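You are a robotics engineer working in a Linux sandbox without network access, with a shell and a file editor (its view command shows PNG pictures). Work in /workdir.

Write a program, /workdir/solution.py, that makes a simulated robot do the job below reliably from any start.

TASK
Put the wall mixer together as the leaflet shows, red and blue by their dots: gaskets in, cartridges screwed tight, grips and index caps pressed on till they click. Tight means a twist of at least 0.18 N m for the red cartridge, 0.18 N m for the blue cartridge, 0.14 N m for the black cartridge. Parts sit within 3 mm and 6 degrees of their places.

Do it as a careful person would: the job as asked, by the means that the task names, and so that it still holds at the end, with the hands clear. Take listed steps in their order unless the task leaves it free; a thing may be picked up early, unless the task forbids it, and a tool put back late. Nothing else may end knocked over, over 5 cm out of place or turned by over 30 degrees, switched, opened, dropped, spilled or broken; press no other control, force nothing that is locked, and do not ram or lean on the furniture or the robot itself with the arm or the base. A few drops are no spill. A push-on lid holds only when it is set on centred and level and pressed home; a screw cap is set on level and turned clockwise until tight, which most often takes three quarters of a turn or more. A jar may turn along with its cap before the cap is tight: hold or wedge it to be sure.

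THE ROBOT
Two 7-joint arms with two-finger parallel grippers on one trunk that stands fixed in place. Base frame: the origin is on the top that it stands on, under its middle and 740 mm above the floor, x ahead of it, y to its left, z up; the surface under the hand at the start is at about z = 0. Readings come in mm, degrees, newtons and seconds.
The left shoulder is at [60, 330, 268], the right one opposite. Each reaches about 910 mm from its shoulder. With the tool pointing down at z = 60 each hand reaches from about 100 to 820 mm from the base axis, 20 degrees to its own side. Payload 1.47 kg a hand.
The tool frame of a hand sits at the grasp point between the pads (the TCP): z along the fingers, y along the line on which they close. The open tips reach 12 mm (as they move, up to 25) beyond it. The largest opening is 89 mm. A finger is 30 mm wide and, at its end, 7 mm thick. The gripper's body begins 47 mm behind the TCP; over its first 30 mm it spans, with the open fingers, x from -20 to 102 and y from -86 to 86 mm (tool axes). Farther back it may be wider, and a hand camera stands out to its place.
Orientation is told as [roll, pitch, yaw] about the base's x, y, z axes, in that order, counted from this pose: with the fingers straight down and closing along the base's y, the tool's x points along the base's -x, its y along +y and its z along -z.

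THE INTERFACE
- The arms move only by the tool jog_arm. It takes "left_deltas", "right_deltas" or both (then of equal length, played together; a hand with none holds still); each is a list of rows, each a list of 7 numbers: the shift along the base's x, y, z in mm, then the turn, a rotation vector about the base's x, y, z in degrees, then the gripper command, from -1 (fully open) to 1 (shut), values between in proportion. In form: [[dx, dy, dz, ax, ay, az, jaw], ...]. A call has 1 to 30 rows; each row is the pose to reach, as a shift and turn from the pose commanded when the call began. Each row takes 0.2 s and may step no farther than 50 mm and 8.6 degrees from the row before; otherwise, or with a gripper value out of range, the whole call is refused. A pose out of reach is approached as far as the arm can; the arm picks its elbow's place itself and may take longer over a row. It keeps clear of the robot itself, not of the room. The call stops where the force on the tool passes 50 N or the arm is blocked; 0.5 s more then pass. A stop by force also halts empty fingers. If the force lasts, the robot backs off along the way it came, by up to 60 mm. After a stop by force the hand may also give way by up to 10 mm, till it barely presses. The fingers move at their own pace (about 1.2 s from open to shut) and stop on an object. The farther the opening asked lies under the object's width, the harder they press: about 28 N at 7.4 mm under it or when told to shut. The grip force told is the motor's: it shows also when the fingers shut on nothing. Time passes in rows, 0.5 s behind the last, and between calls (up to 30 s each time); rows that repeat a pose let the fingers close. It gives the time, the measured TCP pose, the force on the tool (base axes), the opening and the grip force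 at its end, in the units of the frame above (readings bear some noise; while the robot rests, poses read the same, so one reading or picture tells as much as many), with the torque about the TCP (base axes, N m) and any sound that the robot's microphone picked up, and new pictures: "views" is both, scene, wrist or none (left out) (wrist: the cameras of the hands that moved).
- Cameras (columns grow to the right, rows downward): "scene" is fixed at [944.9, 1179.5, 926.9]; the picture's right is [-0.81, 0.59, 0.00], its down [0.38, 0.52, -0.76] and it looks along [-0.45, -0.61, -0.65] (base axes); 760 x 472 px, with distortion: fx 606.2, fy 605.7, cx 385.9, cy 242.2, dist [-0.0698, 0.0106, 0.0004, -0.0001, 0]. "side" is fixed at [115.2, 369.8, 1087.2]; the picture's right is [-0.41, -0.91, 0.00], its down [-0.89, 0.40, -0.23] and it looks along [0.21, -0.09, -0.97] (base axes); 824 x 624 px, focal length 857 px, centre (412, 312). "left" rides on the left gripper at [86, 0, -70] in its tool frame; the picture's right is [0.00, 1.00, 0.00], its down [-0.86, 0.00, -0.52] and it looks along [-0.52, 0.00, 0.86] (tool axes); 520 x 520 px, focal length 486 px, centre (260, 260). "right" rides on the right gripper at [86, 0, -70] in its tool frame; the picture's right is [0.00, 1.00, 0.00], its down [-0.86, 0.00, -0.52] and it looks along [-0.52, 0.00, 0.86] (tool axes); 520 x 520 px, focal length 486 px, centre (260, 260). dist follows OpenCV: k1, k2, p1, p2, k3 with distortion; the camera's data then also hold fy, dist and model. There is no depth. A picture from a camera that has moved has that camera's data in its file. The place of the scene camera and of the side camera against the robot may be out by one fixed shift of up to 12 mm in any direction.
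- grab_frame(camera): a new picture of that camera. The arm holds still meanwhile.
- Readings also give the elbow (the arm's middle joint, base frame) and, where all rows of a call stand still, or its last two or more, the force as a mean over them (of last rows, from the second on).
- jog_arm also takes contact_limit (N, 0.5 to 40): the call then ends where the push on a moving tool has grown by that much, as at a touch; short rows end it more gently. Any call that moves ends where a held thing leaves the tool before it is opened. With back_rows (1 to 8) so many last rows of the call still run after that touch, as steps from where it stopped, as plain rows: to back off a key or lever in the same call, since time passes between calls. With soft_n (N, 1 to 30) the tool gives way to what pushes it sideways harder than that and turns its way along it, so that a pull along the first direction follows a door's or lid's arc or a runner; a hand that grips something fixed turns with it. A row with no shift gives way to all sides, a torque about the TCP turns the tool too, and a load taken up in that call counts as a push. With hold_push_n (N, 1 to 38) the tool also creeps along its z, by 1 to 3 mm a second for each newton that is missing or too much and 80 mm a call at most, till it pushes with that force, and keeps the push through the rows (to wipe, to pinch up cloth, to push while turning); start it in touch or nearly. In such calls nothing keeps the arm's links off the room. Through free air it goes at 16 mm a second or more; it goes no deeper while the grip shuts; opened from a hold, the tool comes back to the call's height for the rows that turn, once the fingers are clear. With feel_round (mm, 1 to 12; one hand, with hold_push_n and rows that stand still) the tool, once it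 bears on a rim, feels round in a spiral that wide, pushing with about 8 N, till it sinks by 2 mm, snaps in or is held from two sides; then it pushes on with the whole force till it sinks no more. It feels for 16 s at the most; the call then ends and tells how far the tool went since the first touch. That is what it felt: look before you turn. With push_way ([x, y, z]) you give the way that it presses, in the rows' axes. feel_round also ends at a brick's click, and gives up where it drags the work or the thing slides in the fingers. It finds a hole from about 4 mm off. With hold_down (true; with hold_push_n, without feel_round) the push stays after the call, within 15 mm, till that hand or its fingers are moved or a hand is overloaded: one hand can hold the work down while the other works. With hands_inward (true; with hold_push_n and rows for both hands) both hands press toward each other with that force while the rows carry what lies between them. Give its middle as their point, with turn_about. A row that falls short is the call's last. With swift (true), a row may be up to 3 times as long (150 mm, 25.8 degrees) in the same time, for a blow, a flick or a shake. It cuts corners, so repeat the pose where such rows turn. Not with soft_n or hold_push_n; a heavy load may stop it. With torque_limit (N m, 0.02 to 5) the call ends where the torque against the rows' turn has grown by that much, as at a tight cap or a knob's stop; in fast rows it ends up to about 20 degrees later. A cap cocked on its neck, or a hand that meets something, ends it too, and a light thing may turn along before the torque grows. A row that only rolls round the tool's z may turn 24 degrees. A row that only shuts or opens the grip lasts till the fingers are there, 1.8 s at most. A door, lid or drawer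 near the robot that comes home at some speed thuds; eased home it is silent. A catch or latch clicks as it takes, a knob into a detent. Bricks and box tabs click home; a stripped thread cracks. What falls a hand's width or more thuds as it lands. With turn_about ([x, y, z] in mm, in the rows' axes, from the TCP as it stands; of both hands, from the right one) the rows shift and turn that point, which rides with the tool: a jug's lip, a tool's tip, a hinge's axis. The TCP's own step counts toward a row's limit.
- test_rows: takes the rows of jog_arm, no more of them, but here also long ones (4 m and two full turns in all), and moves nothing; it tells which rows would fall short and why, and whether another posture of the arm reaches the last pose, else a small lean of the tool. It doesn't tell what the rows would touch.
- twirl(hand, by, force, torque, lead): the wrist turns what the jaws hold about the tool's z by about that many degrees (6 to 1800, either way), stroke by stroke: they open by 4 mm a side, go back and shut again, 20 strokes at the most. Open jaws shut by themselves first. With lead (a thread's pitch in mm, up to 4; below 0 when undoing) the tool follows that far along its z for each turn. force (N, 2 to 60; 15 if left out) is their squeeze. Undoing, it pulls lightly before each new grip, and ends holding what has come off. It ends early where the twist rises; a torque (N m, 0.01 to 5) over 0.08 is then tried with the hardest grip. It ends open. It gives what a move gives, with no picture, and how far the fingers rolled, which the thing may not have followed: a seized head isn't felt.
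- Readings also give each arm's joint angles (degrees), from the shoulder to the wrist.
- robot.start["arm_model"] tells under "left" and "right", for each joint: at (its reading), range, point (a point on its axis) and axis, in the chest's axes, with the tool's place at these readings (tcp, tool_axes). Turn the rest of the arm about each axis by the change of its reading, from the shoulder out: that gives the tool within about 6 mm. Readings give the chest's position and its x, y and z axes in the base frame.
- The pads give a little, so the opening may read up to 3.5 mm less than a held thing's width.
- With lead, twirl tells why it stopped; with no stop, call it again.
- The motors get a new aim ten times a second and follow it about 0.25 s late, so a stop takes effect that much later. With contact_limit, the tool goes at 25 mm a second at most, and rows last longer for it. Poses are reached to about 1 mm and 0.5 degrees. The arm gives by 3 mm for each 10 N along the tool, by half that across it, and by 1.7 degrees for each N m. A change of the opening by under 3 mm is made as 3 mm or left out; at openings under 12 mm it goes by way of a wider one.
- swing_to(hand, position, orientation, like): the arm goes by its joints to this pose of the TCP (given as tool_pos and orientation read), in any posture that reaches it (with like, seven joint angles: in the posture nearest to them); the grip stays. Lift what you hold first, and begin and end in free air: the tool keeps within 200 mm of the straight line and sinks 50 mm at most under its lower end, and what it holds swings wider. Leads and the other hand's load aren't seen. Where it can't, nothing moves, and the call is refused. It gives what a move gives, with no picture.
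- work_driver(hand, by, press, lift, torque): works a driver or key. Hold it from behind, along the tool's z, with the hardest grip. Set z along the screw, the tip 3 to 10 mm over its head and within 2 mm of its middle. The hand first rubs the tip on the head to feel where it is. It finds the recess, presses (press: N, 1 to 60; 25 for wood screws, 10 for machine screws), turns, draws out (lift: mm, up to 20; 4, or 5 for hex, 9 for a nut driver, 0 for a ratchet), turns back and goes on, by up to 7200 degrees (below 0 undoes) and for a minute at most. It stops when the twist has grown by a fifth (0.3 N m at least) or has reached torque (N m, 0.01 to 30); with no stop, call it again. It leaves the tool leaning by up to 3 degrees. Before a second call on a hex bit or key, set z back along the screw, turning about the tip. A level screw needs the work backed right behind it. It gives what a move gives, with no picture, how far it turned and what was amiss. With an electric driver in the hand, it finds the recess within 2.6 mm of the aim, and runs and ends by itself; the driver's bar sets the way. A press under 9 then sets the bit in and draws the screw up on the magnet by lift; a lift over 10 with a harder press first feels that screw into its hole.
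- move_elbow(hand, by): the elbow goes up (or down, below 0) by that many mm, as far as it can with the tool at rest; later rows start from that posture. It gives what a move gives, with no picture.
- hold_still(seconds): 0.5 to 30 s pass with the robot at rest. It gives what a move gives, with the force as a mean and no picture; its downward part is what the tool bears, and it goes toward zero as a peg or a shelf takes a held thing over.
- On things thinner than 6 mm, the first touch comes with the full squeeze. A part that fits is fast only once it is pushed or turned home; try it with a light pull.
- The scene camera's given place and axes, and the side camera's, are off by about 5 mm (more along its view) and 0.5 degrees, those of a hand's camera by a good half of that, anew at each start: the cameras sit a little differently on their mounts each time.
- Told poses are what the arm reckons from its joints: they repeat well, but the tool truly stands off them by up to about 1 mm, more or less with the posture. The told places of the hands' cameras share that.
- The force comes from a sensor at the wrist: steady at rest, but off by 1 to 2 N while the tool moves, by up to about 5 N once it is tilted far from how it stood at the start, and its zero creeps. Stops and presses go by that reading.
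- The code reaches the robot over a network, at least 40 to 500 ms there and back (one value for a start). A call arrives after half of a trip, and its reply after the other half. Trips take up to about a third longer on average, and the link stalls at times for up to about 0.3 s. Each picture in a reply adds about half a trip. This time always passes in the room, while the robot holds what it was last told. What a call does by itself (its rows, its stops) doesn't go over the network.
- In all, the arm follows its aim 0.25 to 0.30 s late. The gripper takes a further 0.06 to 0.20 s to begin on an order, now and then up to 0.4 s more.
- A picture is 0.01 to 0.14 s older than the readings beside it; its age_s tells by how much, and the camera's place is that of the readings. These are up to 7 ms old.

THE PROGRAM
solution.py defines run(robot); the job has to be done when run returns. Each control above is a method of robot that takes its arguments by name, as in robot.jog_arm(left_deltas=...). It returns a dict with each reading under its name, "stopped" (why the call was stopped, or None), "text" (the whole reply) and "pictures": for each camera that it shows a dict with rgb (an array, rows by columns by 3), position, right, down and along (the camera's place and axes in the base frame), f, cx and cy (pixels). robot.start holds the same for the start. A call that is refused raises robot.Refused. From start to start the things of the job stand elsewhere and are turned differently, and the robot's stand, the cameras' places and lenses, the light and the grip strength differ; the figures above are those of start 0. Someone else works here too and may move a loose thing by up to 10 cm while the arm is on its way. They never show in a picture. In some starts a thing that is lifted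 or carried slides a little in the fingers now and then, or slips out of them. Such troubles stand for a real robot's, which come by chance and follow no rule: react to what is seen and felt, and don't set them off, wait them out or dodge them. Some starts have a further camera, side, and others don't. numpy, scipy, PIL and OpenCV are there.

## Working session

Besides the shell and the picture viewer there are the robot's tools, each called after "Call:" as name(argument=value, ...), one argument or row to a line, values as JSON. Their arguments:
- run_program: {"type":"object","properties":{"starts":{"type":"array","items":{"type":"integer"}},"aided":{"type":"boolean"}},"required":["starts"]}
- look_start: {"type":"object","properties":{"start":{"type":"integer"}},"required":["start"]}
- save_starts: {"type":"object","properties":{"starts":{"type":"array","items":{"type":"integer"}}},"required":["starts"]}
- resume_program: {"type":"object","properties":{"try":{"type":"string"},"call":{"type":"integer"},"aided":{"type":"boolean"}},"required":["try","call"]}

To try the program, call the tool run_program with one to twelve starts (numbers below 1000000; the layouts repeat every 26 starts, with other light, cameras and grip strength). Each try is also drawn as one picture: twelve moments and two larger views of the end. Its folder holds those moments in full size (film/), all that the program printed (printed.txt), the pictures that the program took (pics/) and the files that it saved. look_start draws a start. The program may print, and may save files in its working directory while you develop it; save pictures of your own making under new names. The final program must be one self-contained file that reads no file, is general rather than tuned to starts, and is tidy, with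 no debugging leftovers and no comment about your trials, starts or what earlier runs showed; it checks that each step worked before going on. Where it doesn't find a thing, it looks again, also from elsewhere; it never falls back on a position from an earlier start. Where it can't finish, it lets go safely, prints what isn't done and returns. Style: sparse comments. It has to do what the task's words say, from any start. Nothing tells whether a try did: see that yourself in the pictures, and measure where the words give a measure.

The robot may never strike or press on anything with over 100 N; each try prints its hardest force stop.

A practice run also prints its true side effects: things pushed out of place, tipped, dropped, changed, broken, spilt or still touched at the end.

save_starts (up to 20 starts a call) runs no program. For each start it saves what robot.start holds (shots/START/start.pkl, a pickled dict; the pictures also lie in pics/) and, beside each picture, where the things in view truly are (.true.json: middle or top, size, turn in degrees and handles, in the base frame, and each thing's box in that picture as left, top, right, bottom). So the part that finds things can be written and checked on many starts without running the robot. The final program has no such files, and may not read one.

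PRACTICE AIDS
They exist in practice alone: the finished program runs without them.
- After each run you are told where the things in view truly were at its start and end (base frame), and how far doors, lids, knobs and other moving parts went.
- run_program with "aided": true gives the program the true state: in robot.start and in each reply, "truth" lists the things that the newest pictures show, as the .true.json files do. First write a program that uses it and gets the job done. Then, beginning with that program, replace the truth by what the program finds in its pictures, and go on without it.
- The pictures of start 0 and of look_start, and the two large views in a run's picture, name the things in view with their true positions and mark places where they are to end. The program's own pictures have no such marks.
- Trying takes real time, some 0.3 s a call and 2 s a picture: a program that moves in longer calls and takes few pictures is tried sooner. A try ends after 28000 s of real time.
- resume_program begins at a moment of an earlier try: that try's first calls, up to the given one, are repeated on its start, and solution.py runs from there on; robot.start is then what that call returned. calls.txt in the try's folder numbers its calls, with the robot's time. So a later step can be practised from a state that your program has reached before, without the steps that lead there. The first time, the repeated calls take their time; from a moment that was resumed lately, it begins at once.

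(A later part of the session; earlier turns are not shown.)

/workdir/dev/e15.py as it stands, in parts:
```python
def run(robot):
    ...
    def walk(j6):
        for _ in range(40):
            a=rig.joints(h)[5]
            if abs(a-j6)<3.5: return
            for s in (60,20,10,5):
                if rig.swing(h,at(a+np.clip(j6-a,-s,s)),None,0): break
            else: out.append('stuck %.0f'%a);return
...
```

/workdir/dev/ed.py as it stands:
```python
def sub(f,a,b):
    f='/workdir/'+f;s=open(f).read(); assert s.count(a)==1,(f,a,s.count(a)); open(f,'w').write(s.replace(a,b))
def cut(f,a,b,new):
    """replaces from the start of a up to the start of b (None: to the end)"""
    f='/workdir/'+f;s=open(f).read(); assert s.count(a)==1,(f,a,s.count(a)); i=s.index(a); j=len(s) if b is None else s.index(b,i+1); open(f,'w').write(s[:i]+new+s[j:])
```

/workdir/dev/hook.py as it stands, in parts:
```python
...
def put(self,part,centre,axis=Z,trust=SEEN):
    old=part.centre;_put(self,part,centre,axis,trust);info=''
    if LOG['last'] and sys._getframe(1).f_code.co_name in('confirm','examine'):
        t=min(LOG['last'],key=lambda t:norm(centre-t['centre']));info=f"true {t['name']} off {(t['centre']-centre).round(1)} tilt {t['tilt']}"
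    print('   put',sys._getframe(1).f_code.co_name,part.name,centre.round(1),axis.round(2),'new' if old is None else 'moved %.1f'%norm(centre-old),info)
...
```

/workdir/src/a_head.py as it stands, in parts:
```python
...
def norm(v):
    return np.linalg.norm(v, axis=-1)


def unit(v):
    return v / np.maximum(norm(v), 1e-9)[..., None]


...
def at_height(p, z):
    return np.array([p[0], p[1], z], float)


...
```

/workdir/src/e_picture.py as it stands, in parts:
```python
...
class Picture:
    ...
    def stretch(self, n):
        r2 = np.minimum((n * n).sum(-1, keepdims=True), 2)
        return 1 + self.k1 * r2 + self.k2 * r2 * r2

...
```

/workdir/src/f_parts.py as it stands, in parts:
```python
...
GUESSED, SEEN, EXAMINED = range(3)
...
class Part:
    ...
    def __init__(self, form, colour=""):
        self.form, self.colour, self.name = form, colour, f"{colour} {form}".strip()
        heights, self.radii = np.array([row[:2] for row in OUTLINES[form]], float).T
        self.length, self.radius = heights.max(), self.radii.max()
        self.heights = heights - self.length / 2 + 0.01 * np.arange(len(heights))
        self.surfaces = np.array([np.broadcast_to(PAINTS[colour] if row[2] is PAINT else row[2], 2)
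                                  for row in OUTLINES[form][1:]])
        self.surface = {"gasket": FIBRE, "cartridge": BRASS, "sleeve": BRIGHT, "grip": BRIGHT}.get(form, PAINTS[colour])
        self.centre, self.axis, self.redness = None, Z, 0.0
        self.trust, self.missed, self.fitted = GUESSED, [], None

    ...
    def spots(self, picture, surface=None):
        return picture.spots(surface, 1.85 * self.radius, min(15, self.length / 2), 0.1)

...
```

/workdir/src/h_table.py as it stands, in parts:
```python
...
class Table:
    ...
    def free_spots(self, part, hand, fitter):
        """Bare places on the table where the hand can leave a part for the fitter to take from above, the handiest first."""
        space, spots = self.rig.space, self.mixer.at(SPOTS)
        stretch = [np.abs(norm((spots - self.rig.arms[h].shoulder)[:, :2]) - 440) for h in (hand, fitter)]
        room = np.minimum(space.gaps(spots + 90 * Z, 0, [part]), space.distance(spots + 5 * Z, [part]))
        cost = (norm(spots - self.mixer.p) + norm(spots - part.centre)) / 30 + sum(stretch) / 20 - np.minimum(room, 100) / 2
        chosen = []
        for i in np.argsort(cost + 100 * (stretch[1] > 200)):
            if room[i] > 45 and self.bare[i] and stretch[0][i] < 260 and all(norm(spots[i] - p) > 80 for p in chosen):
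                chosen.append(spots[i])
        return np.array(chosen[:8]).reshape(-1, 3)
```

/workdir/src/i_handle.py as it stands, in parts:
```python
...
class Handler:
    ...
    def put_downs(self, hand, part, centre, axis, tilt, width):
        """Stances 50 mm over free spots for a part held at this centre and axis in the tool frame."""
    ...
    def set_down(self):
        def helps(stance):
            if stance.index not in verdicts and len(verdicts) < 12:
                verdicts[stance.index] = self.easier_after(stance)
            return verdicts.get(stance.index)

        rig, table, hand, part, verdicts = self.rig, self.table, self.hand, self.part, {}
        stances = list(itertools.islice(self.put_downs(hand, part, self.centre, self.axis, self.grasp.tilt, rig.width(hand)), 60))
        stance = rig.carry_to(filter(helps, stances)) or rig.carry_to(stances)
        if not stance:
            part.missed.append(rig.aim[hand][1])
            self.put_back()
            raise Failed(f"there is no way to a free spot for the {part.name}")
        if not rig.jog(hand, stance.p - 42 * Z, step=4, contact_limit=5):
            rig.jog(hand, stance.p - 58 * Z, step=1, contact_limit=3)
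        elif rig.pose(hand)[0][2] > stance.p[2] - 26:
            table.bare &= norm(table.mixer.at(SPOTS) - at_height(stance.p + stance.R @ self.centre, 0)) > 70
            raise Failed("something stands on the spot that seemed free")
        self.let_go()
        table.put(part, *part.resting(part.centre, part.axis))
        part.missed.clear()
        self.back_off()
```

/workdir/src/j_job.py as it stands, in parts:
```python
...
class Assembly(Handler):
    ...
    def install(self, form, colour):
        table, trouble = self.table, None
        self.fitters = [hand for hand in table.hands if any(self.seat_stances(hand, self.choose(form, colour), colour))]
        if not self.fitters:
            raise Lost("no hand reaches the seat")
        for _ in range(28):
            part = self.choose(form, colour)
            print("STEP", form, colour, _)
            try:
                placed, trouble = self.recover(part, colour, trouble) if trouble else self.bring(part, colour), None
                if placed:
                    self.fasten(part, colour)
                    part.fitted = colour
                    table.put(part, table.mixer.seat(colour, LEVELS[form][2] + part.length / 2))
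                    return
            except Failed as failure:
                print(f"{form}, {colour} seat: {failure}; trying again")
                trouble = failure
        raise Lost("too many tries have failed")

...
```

Call:
run_program(
  starts=[2636,2637,2638,2640,2641,2653,2655,2658],
  aided=true,
)

```text
start 2636: the program ran to its end; ended at 1132 s after 418 calls; force stops 0; side effects: none; picture: runs/053_start2636/film.png
truly, at the start (base frame, mm): fibre gasket middle [428.0, 586.0, 20.0], turned -152.0 degrees; chrome sleeve middle [238.0, 388.0, 16.0], turned 179.0 degrees; fibre gasket middle [367.0, 553.0, 20.0], turned -152.0 degrees; chrome sleeve middle [194.0, 107.0, 16.0], turned 46.0 degrees; chrome sleeve middle [102.0, -25.0, 16.0], turned -162.0 degrees; red cartridge middle [371.0, 493.0, 32.0], turned -152.0 degrees; red banded grip middle [191.0, -86.0, 15.0], turned 10.0 degrees; red index cap middle [472.0, 733.0, 5.0], turned 39.0 degrees; blue cartridge middle [614.0, 510.0, 13.0], turned 41.0 degrees; blue banded grip middle [130.0, 143.0, 15.0], turned -96.0 degrees; blue index cap middle [553.0, 630.0, 5.0], turned 132.0 degrees; black cartridge middle [454.0, 340.0, 13.0], turned 96.0 degrees; black diverter grip middle [265.0, -28.0, 14.0], turned -72.0 degrees; wall mixer leaflet middle [553.0, 121.0, 133.0], turned -121.0 degrees; cartridge block middle [410.0, 547.0, 11.0], turned -152.0 degrees
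truly, at the end (base frame, mm): fibre gasket middle [264.0, 192.0, 98.0], turned 117.0 degrees; chrome sleeve middle [263.0, 193.0, 104.0], turned 139.0 degrees; fibre gasket middle [374.0, 303.0, 98.0], turned -169.0 degrees; chrome sleeve middle [374.0, 303.0, 104.0], turned 61.0 degrees; chrome sleeve middle [319.0, 247.0, 104.0], turned -102.0 degrees; red cartridge middle [373.0, 303.0, 112.0], turned -168.0 degrees; red banded grip middle [373.0, 303.0, 142.0], turned 55.0 degrees; red index cap middle [373.0, 303.0, 156.0], turned 38.0 degrees; blue cartridge middle [263.0, 192.0, 112.0], turned -17.0 degrees; blue banded grip middle [263.0, 192.0, 142.0], turned -126.0 degrees; blue index cap middle [263.0, 192.0, 156.0], turned -4.0 degrees; black cartridge middle [318.0, 247.0, 111.0], turned -15.0 degrees; black diverter grip middle [318.0, 247.0, 140.0], turned -58.0 degrees
                                                                                                                                                                                                                                                                                                                                                                                                                                                                                                                                                                                                                                                                                                                                                                                                                                                                                                                                                                                                                                                                                                                                                                                                                                                                                                                                                                                                                                                                                                                                                        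                                                                                                                                                                                                                                                                                                                                                                                                                                                                                                                                                                                                                                                                                                                                                                                                                                                                                                                                                                                                                    
SUMMARY t=1132 cpu=58

start 2637: the program ran to its end; ended at 984 s after 371 calls; force stops 0; side effects: none; picture: runs/053_start2637/film.png
truly, at the start (base frame, mm): fibre gasket middle [504.0, 526.0, 20.0], turned -142.0 degrees; chrome sleeve middle [165.0, 254.0, 16.0], turned -105.0 degrees; fibre gasket middle [449.0, 483.0, 20.0], turned -142.0 degrees; chrome sleeve middle [217.0, 352.0, 16.0], turned -80.0 degrees; chrome sleeve middle [67.0, 159.0, 16.0], turned -81.0 degrees; red cartridge middle [614.0, 354.0, 13.0], turned 152.0 degrees; red banded grip middle [173.0, -14.0, 15.0], turned -108.0 degrees; red index cap middle [672.0, 660.0, 5.0], turned 164.0 degrees; blue cartridge middle [564.0, 612.0, 13.0], turned -148.0 degrees; blue banded grip middle [252.0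, 125.0, 15.0], turned 98.0 degrees; blue index cap middle [661.0, 554.0, 5.0], turned 2.0 degrees; black cartridge middle [511.0, 461.0, 32.0], turned -108.0 degrees; black diverter grip middle [313.0, -86.0, 14.0], turned -91.0 degrees; wall mixer leaflet middle [590.0, 57.0, 133.0], turned -145.0 degrees; cartridge block middle [493.0, 484.0, 11.0], turned -142.0 degrees
truly, at the end (base frame, mm): fibre gasket middle [334.0, 192.0, 98.0], turned -156.0 degrees; chrome sleeve middle [334.0, 192.0, 104.0], turned -120.0 degrees; fibre gasket middle [444.0, 302.0, 98.0], turned -177.0 degrees; chrome sleeve middle [390.0, 248.0, 104.0], turned -155.0 degrees; chrome sleeve middle [444.0, 303.0, 104.0], turned -22.0 degrees; red cartridge middle [444.0, 303.0, 112.0], turned -47.0 degrees; red banded grip middle [444.0, 303.0, 142.0], turned -48.0 degrees; red index cap middle [444.0, 303.0, 156.0], turned 149.0 degrees; blue cartridge middle [334.0, 192.0, 112.0], turned -16.0 degrees; blue banded grip middle [334.0, 192.0, 142.0], turned 113.0 degrees; blue index cap middle [334.0, 192.0, 156.0], turned 17.0 degrees; black cartridge middle [389.0, 247.0, 111.0], turned -166.0 degrees; black diverter grip middle [389.0, 247.0, 140.0], turned -45.0 degrees
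                                                                                                                                                                                                                                                                                                                                                                                                                                                                                                                                                                                                                                                                                                                                                                                                                                                                                                                                                                                                                                                                                                                                                                                                                                                                                                                                                                                                                                                                                                                                                                                                                                                                                                                                                                                                                                                                                                                                                                                                                                                                                                                                                                                                                                                                                                                                                                                                                                                                                                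                       
SUMMARY t=984 cpu=48 [gasket red 0 #43] the part slipped out of the fingers

start 2638: the program ran to its end; ended at 1317 s after 464 calls; force stops 0; side effects: none; picture: runs/053_start2638/film.png
truly, at the start (base frame, mm): fibre gasket middle [492.0, 580.0, 20.0], turned -158.0 degrees; chrome sleeve middle [248.0, 349.0, 16.0], turned -34.0 degrees; fibre gasket middle [427.0, 554.0, 20.0], turned -158.0 degrees; chrome sleeve middle [226.0, 179.0, 16.0], turned 3.0 degrees; chrome sleeve middle [193.0, 273.0, 16.0], turned -122.0 degrees; red cartridge middle [590.0, 371.0, 13.0], turned -85.0 degrees; red banded grip middle [138.0, 86.0, 15.0], turned 128.0 degrees; red index cap middle [562.0, 665.0, 5.0], turned -47.0 degrees; blue cartridge middle [536.0, 539.0, 32.0], turned -141.0 degrees; blue banded grip middle [253.0, 62.0, 15.0], turned -107.0 degrees; blue index cap middle [637.0, 465.0, 5.0], turned -57.0 degrees; black cartridge middle [480.0, 516.0, 32.0], turned -124.0 degrees; black diverter grip middle [209.0, -2.0, 14.0], turned 15.0 degrees; cartridge block middle [469.0, 543.0, 11.0], turned -158.0 degrees; wall mixer leaflet middle [512.0, 40.0, 133.0], turned -145.0 degrees
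truly, at the end (base frame, mm): fibre gasket middle [445.0, 302.0, 98.0], turned -94.0 degrees; chrome sleeve middle [443.0, 302.0, 104.0], turned -110.0 degrees; fibre gasket middle [334.0, 192.0, 98.0], turned 173.0 degrees; chrome sleeve middle [334.0, 192.0, 104.0], turned 33.0 degrees; chrome sleeve middle [389.0, 247.0, 104.0], turned -136.0 degrees; red cartridge middle [444.0, 303.0, 112.0], turned 115.0 degrees; red banded grip middle [444.0, 303.0, 142.0], turned 158.0 degrees; red index cap middle [444.0, 303.0, 156.0], turned -62.0 degrees; blue cartridge middle [334.0, 192.0, 112.0], turned -156.0 degrees; blue banded grip middle [334.0, 192.0, 142.0], turned -63.0 degrees; blue index cap middle [334.0, 192.0, 156.0], turned -40.0 degrees; black cartridge middle [389.0, 247.0, 111.0], turned 176.0 degrees; black diverter grip middle [389.0, 247.0, 140.0], turned 45.0 degrees
                                                                                                                                                                                                                                                                                                                                                                                                                                                                                                                                                                                                                                                                                                                                                                                                                                                                                                                                                                                                                                                                                                                                                                                                                                                                                                                                                                                                                                                                                                                                                       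                                                                                                                                                                                                                                                                                                                                                                                                                                                                                                                                                                                                                                                                                                                             
SUMMARY t=1317 cpu=87 [gasket red 0 #44] the part slipped out of the fingers | [gasket red 2 #74] the part slipped out of the fingers | [gasket red 4 #99] the part slipped out of the fingers | [cartridge red 1 #186] unconfirmed red cartridge | [cartridge red 2 #209] the part slipped out of the fingers

start 2640: the program ran to its end; ended at 1314 s after 469 calls; force stops 0; side effects: none; picture: runs/053_start2640/film.png
truly, at the start (base frame, mm): fibre gasket middle [528.0, 614.0, 20.0], turned -149.0 degrees; chrome sleeve middle [351.0, 417.0, 16.0], turned -25.0 degrees; fibre gasket middle [468.0, 578.0, 20.0], turned -149.0 degrees; chrome sleeve middle [211.0, 121.0, 16.0], turned 176.0 degrees; chrome sleeve middle [311.0, 29.0, 16.0], turned -110.0 degrees; red cartridge middle [577.0, 307.0, 13.0], turned 163.0 degrees; red banded grip middle [281.0, -70.0, 15.0], turned -4.0 degrees; red index cap middle [768.0, 652.0, 5.0], turned -24.0 degrees; blue cartridge middle [751.0, 418.0, 13.0], turned -41.0 degrees; blue banded grip middle [263.0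, 197.0, 15.0], turned 145.0 degrees; blue index cap middle [697.0, 394.0, 5.0], turned 127.0 degrees; black cartridge middle [634.0, 498.0, 13.0], turned -36.0 degrees; black diverter grip middle [127.0, 238.0, 14.0], turned 70.0 degrees; wall mixer leaflet middle [641.0, 110.0, 133.0], turned -138.0 degrees; cartridge block middle [511.0, 573.0, 11.0], turned -149.0 degrees
truly, at the end (base frame, mm): fibre gasket middle [369.0, 228.0, 98.0], turned 178.0 degrees; chrome sleeve middle [425.0, 283.0, 104.0], turned -71.0 degrees; fibre gasket middle [479.0, 338.0, 98.0], turned -179.0 degrees; chrome sleeve middle [370.0, 228.0, 104.0], turned -154.0 degrees; chrome sleeve middle [480.0, 338.0, 104.0], turned -80.0 degrees; red cartridge middle [479.0, 338.0, 112.0], turned -48.0 degrees; red banded grip middle [479.0, 338.0, 142.0], turned 71.0 degrees; red index cap middle [479.0, 338.0, 156.0], turned -8.0 degrees; blue cartridge middle [369.0, 228.0, 112.0], turned 86.0 degrees; blue banded grip middle [369.0, 228.0, 142.0], turned -170.0 degrees; blue index cap middle [369.0, 228.0, 156.0], turned 38.0 degrees; black cartridge middle [424.0, 283.0, 111.0], turned 75.0 degrees; black diverter grip middle [424.0, 283.0, 140.0], turned 145.0 degrees
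                                                                                                                                                                                                                                                                                                                                                                                                                                                                                                                                                                                                                                                                                                                                                                                                                                                                                                                                                                                                                                                                                                                                                                                                                                                                                                                                                                                                                                                                                                                                                                                                                                                                                                                                                                                                                                                                                                                                                                                                                                                                                                                                                                                                                                                                                                                                                                                                                                                                                                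                                                                            
SUMMARY t=1314 cpu=80

start 2641: the program ran to its end; ended at 2540 s after 877 calls; force stops 0; side effects: none; picture: runs/053_start2641/film.png
truly, at the start (base frame, mm): fibre gasket middle [447.0, 530.0, 20.0], turned -110.0 degrees; chrome sleeve middle [277.0, 276.0, 16.0], turned 30.0 degrees; fibre gasket middle [423.0, 464.0, 20.0], turned -110.0 degrees; chrome sleeve middle [216.0, 395.0, 16.0], turned 17.0 degrees; chrome sleeve middle [105.0, 159.0, 16.0], turned 164.0 degrees; red cartridge middle [531.0, 329.0, 13.0], turned -26.0 degrees; red banded grip middle [190.0, 8.0, 15.0], turned 29.0 degrees; red index cap middle [669.0, 613.0, 5.0], turned -153.0 degrees; blue cartridge middle [714.0, 515.0, 13.0], turned -112.0 degrees; blue banded grip middle [263.0, 72.0, 15.0], turned -151.0 degrees; blue index cap middle [710.0, 423.0, 5.0], turned -149.0 degrees; black cartridge middle [649.0, 365.0, 13.0], turned -122.0 degrees; black diverter grip middle [190.0, 136.0, 14.0], turned 46.0 degrees; cartridge block middle [459.0, 488.0, 11.0], turned -110.0 degrees; wall mixer leaflet middle [532.0, 12.0, 133.0], turned -133.0 degrees
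truly, at the end (base frame, mm): fibre gasket middle [444.0, 303.0, 98.0], turned -153.0 degrees; chrome sleeve middle [334.0, 192.0, 104.0], turned 1.0 degrees; fibre gasket middle [334.0, 192.0, 98.0], turned -123.0 degrees; chrome sleeve middle [445.0, 303.0, 104.0], turned -27.0 degrees; chrome sleeve middle [388.0, 247.0, 104.0], turned 164.0 degrees; red cartridge middle [444.0, 303.0, 112.0], turned 56.0 degrees; red banded grip middle [444.0, 303.0, 141.0], turned 74.0 degrees; red index cap middle [444.0, 303.0, 156.0], turned -122.0 degrees; blue cartridge middle [334.0, 192.0, 112.0], turned 12.0 degrees; blue banded grip middle [334.0, 192.0, 142.0], turned -136.0 degrees; blue index cap middle [334.0, 192.0, 156.0], turned -120.0 degrees; black cartridge middle [389.0, 247.0, 111.0], turned 61.0 degrees; black diverter grip middle [389.0, 247.0, 140.0], turned 106.0 degrees
                                                                                                                                                                                                                                                                                                                                                                                                                                                                                                                                                                                                                                                                                                                                                                                                                                                                                                                                                                                                                                                                                                                                                                                                                                                                                                                                                                                                                                                                                                                                                         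                                                                                                                                                                                                                                                                                                                                                                                                                                                                                                                                                                                                                                                                                          
SUMMARY t=2540 cpu=256 [cartridge red 3 #154] the part slipped out of the fingers | [cartridge black 0 #239] the part slipped out of the fingers | [cartridge black 8 #377] the part slipped out of the fingers | [cartridge black 16 #507] the part slipped out of the fingers | [cartridge black 23 #619] the part slipped out of the fingers

start 2653: the program ran to its end; ended at 1803 s after 700 calls; force stops 0; side effects: none; picture: runs/053_start2653/film.png
truly, at the start (base frame, mm): fibre gasket middle [212.0, -53.0, 20.0], turned -90.0 degrees; chrome sleeve middle [156.0, -327.0, 16.0], turned 150.0 degrees; fibre gasket middle [212.0, -123.0, 20.0], turned -90.0 degrees; chrome sleeve middle [68.0, -541.0, 16.0], turned 136.0 degrees; chrome sleeve middle [157.0, -530.0, 16.0], turned -60.0 degrees; red cartridge middle [287.0, -194.0, 15.0], turned 93.0 degrees; red banded grip middle [368.0, -763.0, 15.0], turned 140.0 degrees; red index cap middle [131.0, -5.0, 5.0], turned -22.0 degrees; blue cartridge middle [447.0, -158.0, 13.0], turned 11.0 degrees; blue banded grip middle [370.0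, -511.0, 15.0], turned 31.0 degrees; blue index cap middle [374.0, -20.0, 5.0], turned -100.0 degrees; black cartridge middle [353.0, -94.0, 13.0], turned -37.0 degrees; black diverter grip middle [249.0, -609.0, 14.0], turned 8.0 degrees; wall mixer leaflet middle [570.0, -426.0, 133.0], turned -84.0 degrees; cartridge block middle [238.0, -88.0, 11.0], turned -90.0 degrees
truly, at the end (base frame, mm): fibre gasket middle [300.0, -428.0, 98.0], turned -150.0 degrees; chrome sleeve middle [300.0, -428.0, 104.0], turned 158.0 degrees; fibre gasket middle [299.0, -272.0, 98.0], turned -103.0 degrees; chrome sleeve middle [301.0, -350.0, 104.0], turned -180.0 degrees; chrome sleeve middle [301.0, -272.0, 104.0], turned 16.0 degrees; red cartridge middle [300.0, -272.0, 112.0], turned -94.0 degrees; red banded grip middle [300.0, -272.0, 142.0], turned -79.0 degrees; red index cap middle [300.0, -272.0, 156.0], turned -54.0 degrees; blue cartridge middle [300.0, -428.0, 112.0], turned -18.0 degrees; blue banded grip middle [300.0, -428.0, 142.0], turned 31.0 degrees; blue index cap middle [300.0, -428.0, 156.0], turned 154.0 degrees; black cartridge middle [300.0, -350.0, 111.0], turned -89.0 degrees; black diverter grip middle [300.0, -350.0, 140.0], turned 67.0 degrees
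                                                                                                                                                                                                                                                                                                                                                                                                                                                                                                                                                                                                                                                                                                                                                                                                                                                                                                                                                                                                                                                                                                                                                                                                                                                                                                                                                                                                                                                                                                                                                                                                                                                                                                                                                                                                                                                                                                                                                                                                                                                                                                                                            
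SUMMARY t=1803 cpu=215 [cartridge black 2 #208] the part slipped out of the fingers | [cartridge black 5 #252] the part slipped out of the fingers | [cartridge black 7 #277] the part slipped out of the fingers | [cartridge blue 1 #385] the part slipped out of the fingers | [sleeve red 0 #463] unconfirmed sleeve | [sleeve blue 0 #529] unconfirmed sleeve | [sleeve blue 1 #544] unconfirmed sleeve | [sleeve blue 3 #568] unconfirmed sleeve

start 2655: the program ran to its end; ended at 1262 s after 466 calls; force stops 0; side effects: none; picture: runs/053_start2655/film.png
truly, at the start (base frame, mm): fibre gasket middle [161.0, -99.0, 20.0], turned -122.0 degrees; chrome sleeve middle [111.0, -449.0, 16.0], turned 90.0 degrees; fibre gasket middle [123.0, -158.0, 20.0], turned -122.0 degrees; chrome sleeve middle [82.0, -520.0, 16.0], turned -151.0 degrees; chrome sleeve middle [186.0, -437.0, 16.0], turned -68.0 degrees; red cartridge middle [338.0, -187.0, 13.0], turned -129.0 degrees; red banded grip middle [269.0, -742.0, 15.0], turned 104.0 degrees; red index cap middle [314.0, 30.0, 5.0], turned -88.0 degrees; blue cartridge middle [353.0, -78.0, 13.0], turned 54.0 degrees; blue banded grip middle [340.0, -555.0, 15.0], turned -45.0 degrees; blue index cap middle [352.0, -20.0, 5.0], turned 123.0 degrees; black cartridge middle [189.0, -158.0, 32.0], turned -88.0 degrees; black diverter grip middle [194.0, -636.0, 14.0], turned 95.0 degrees; cartridge block middle [164.0, -143.0, 11.0], turned -122.0 degrees
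truly, at the end (base frame, mm): fibre gasket middle [301.0, -428.0, 98.0], turned -135.0 degrees; chrome sleeve middle [301.0, -350.0, 104.0], turned 150.0 degrees; chrome sleeve middle [301.0, -428.0, 104.0], turned -107.0 degrees; chrome sleeve middle [301.0, -272.0, 104.0], turned 3.0 degrees; red cartridge middle [300.0, -272.0, 112.0], turned 72.0 degrees; red banded grip middle [300.0, -272.0, 142.0], turned 159.0 degrees; red index cap middle [300.0, -272.0, 156.0], turned -119.0 degrees; blue cartridge middle [300.0, -428.0, 112.0], turned 40.0 degrees; blue banded grip middle [300.0, -428.0, 142.0], turned -60.0 degrees; blue index cap middle [300.0, -428.0, 156.0], turned 17.0 degrees; black cartridge middle [300.0, -350.0, 111.0], turned -88.0 degrees; black diverter grip middle [300.0, -350.0, 140.0], turned 125.0 degrees
                                                                                                                                                                                                                                                                                                                                                                                                                                                                                                                                                                                                                                                                                                                                                                                                                                                                                                                                                                                                                                                                                                                                                                                                                                                                                                                                                                                                                                                                                                                                                                                                              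                                                                                                                                                                                                                                                                                                                                                                                                                                                                                                                                                                                                                                                                                                                                                                                         
SUMMARY t=1262 cpu=91 [cartridge red 1 #129] the part slipped out of the fingers | [cartridge red 4 #164] unconfirmed red cartridge | [grip red 0 #356] the part slipped out of the fingers

start 2658: the program ran to its end; ended at 1378 s after 487 calls; force stops 0; side effects: none; picture: runs/053_start2658/film.png
truly, at the start (base frame, mm): fibre gasket middle [174.0, -103.0, 20.0], turned -123.0 degrees; chrome sleeve middle [111.0, -462.0, 16.0], turned 18.0 degrees; fibre gasket middle [135.0, -162.0, 20.0], turned -123.0 degrees; chrome sleeve middle [389.0, -689.0, 16.0], turned 138.0 degrees; chrome sleeve middle [160.0, -601.0, 16.0], turned 71.0 degrees; red cartridge middle [378.0, -203.0, 13.0], turned -104.0 degrees; red banded grip middle [250.0, -747.0, 15.0], turned -145.0 degrees; red index cap middle [311.0, 3.0, 5.0], turned -146.0 degrees; blue cartridge middle [441.0, 0.0, 13.0], turned 149.0 degrees; blue banded grip middle [319.0, -573.0, 15.0], turned -16.0 degrees; blue index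 cap middle [181.0, 46.0, 5.0], turned -117.0 degrees; black cartridge middle [334.0, -97.0, 13.0], turned -72.0 degrees; black diverter grip middle [197.0, -497.0, 14.0], turned -19.0 degrees; cartridge block middle [176.0, -147.0, 11.0], turned -123.0 degrees
truly, at the end (base frame, mm): fibre gasket middle [300.0, -428.0, 98.0], turned -138.0 degrees; chrome sleeve middle [300.0, -428.0, 104.0], turned 3.0 degrees; fibre gasket middle [300.0, -271.0, 98.0], turned -139.0 degrees; chrome sleeve middle [301.0, -272.0, 104.0], turned 158.0 degrees; chrome sleeve middle [301.0, -350.0, 104.0], turned 86.0 degrees; red cartridge middle [300.0, -272.0, 112.0], turned 71.0 degrees; red banded grip middle [300.0, -272.0, 142.0], turned -69.0 degrees; red index cap middle [300.0, -272.0, 156.0], turned 138.0 degrees; blue cartridge middle [300.0, -428.0, 112.0], turned 177.0 degrees; blue banded grip middle [300.0, -428.0, 142.0], turned 14.0 degrees; blue index cap middle [300.0, -428.0, 156.0], turned 137.0 degrees; black cartridge middle [300.0, -350.0, 111.0], turned 135.0 degrees; black diverter grip middle [300.0, -350.0, 140.0], turned -16.0 degrees
                                                                                                                                                                                                                                                                                                                                                                                                                                                                                                                                                                                                                                                                                                                                                                                                                                                                                                                                                                                                                                                                                                                                                                                                                                                                        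                                                                                                                                                                                                                                                                                                                                                                                                                                                                                                                                                                                                                                                                                                                                                                                                                                                                                                                                                                                                                                                 
SUMMARY t=1378 cpu=111 [cartridge black 0 #179] the part slipped out of the fingers | [cartridge black 3 #216] the black cartridge has slid down in the fingers | [grip blue 0 #394] the fingers missed the grip | [grip blue 2 #417] the part slipped out of the fingers
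```

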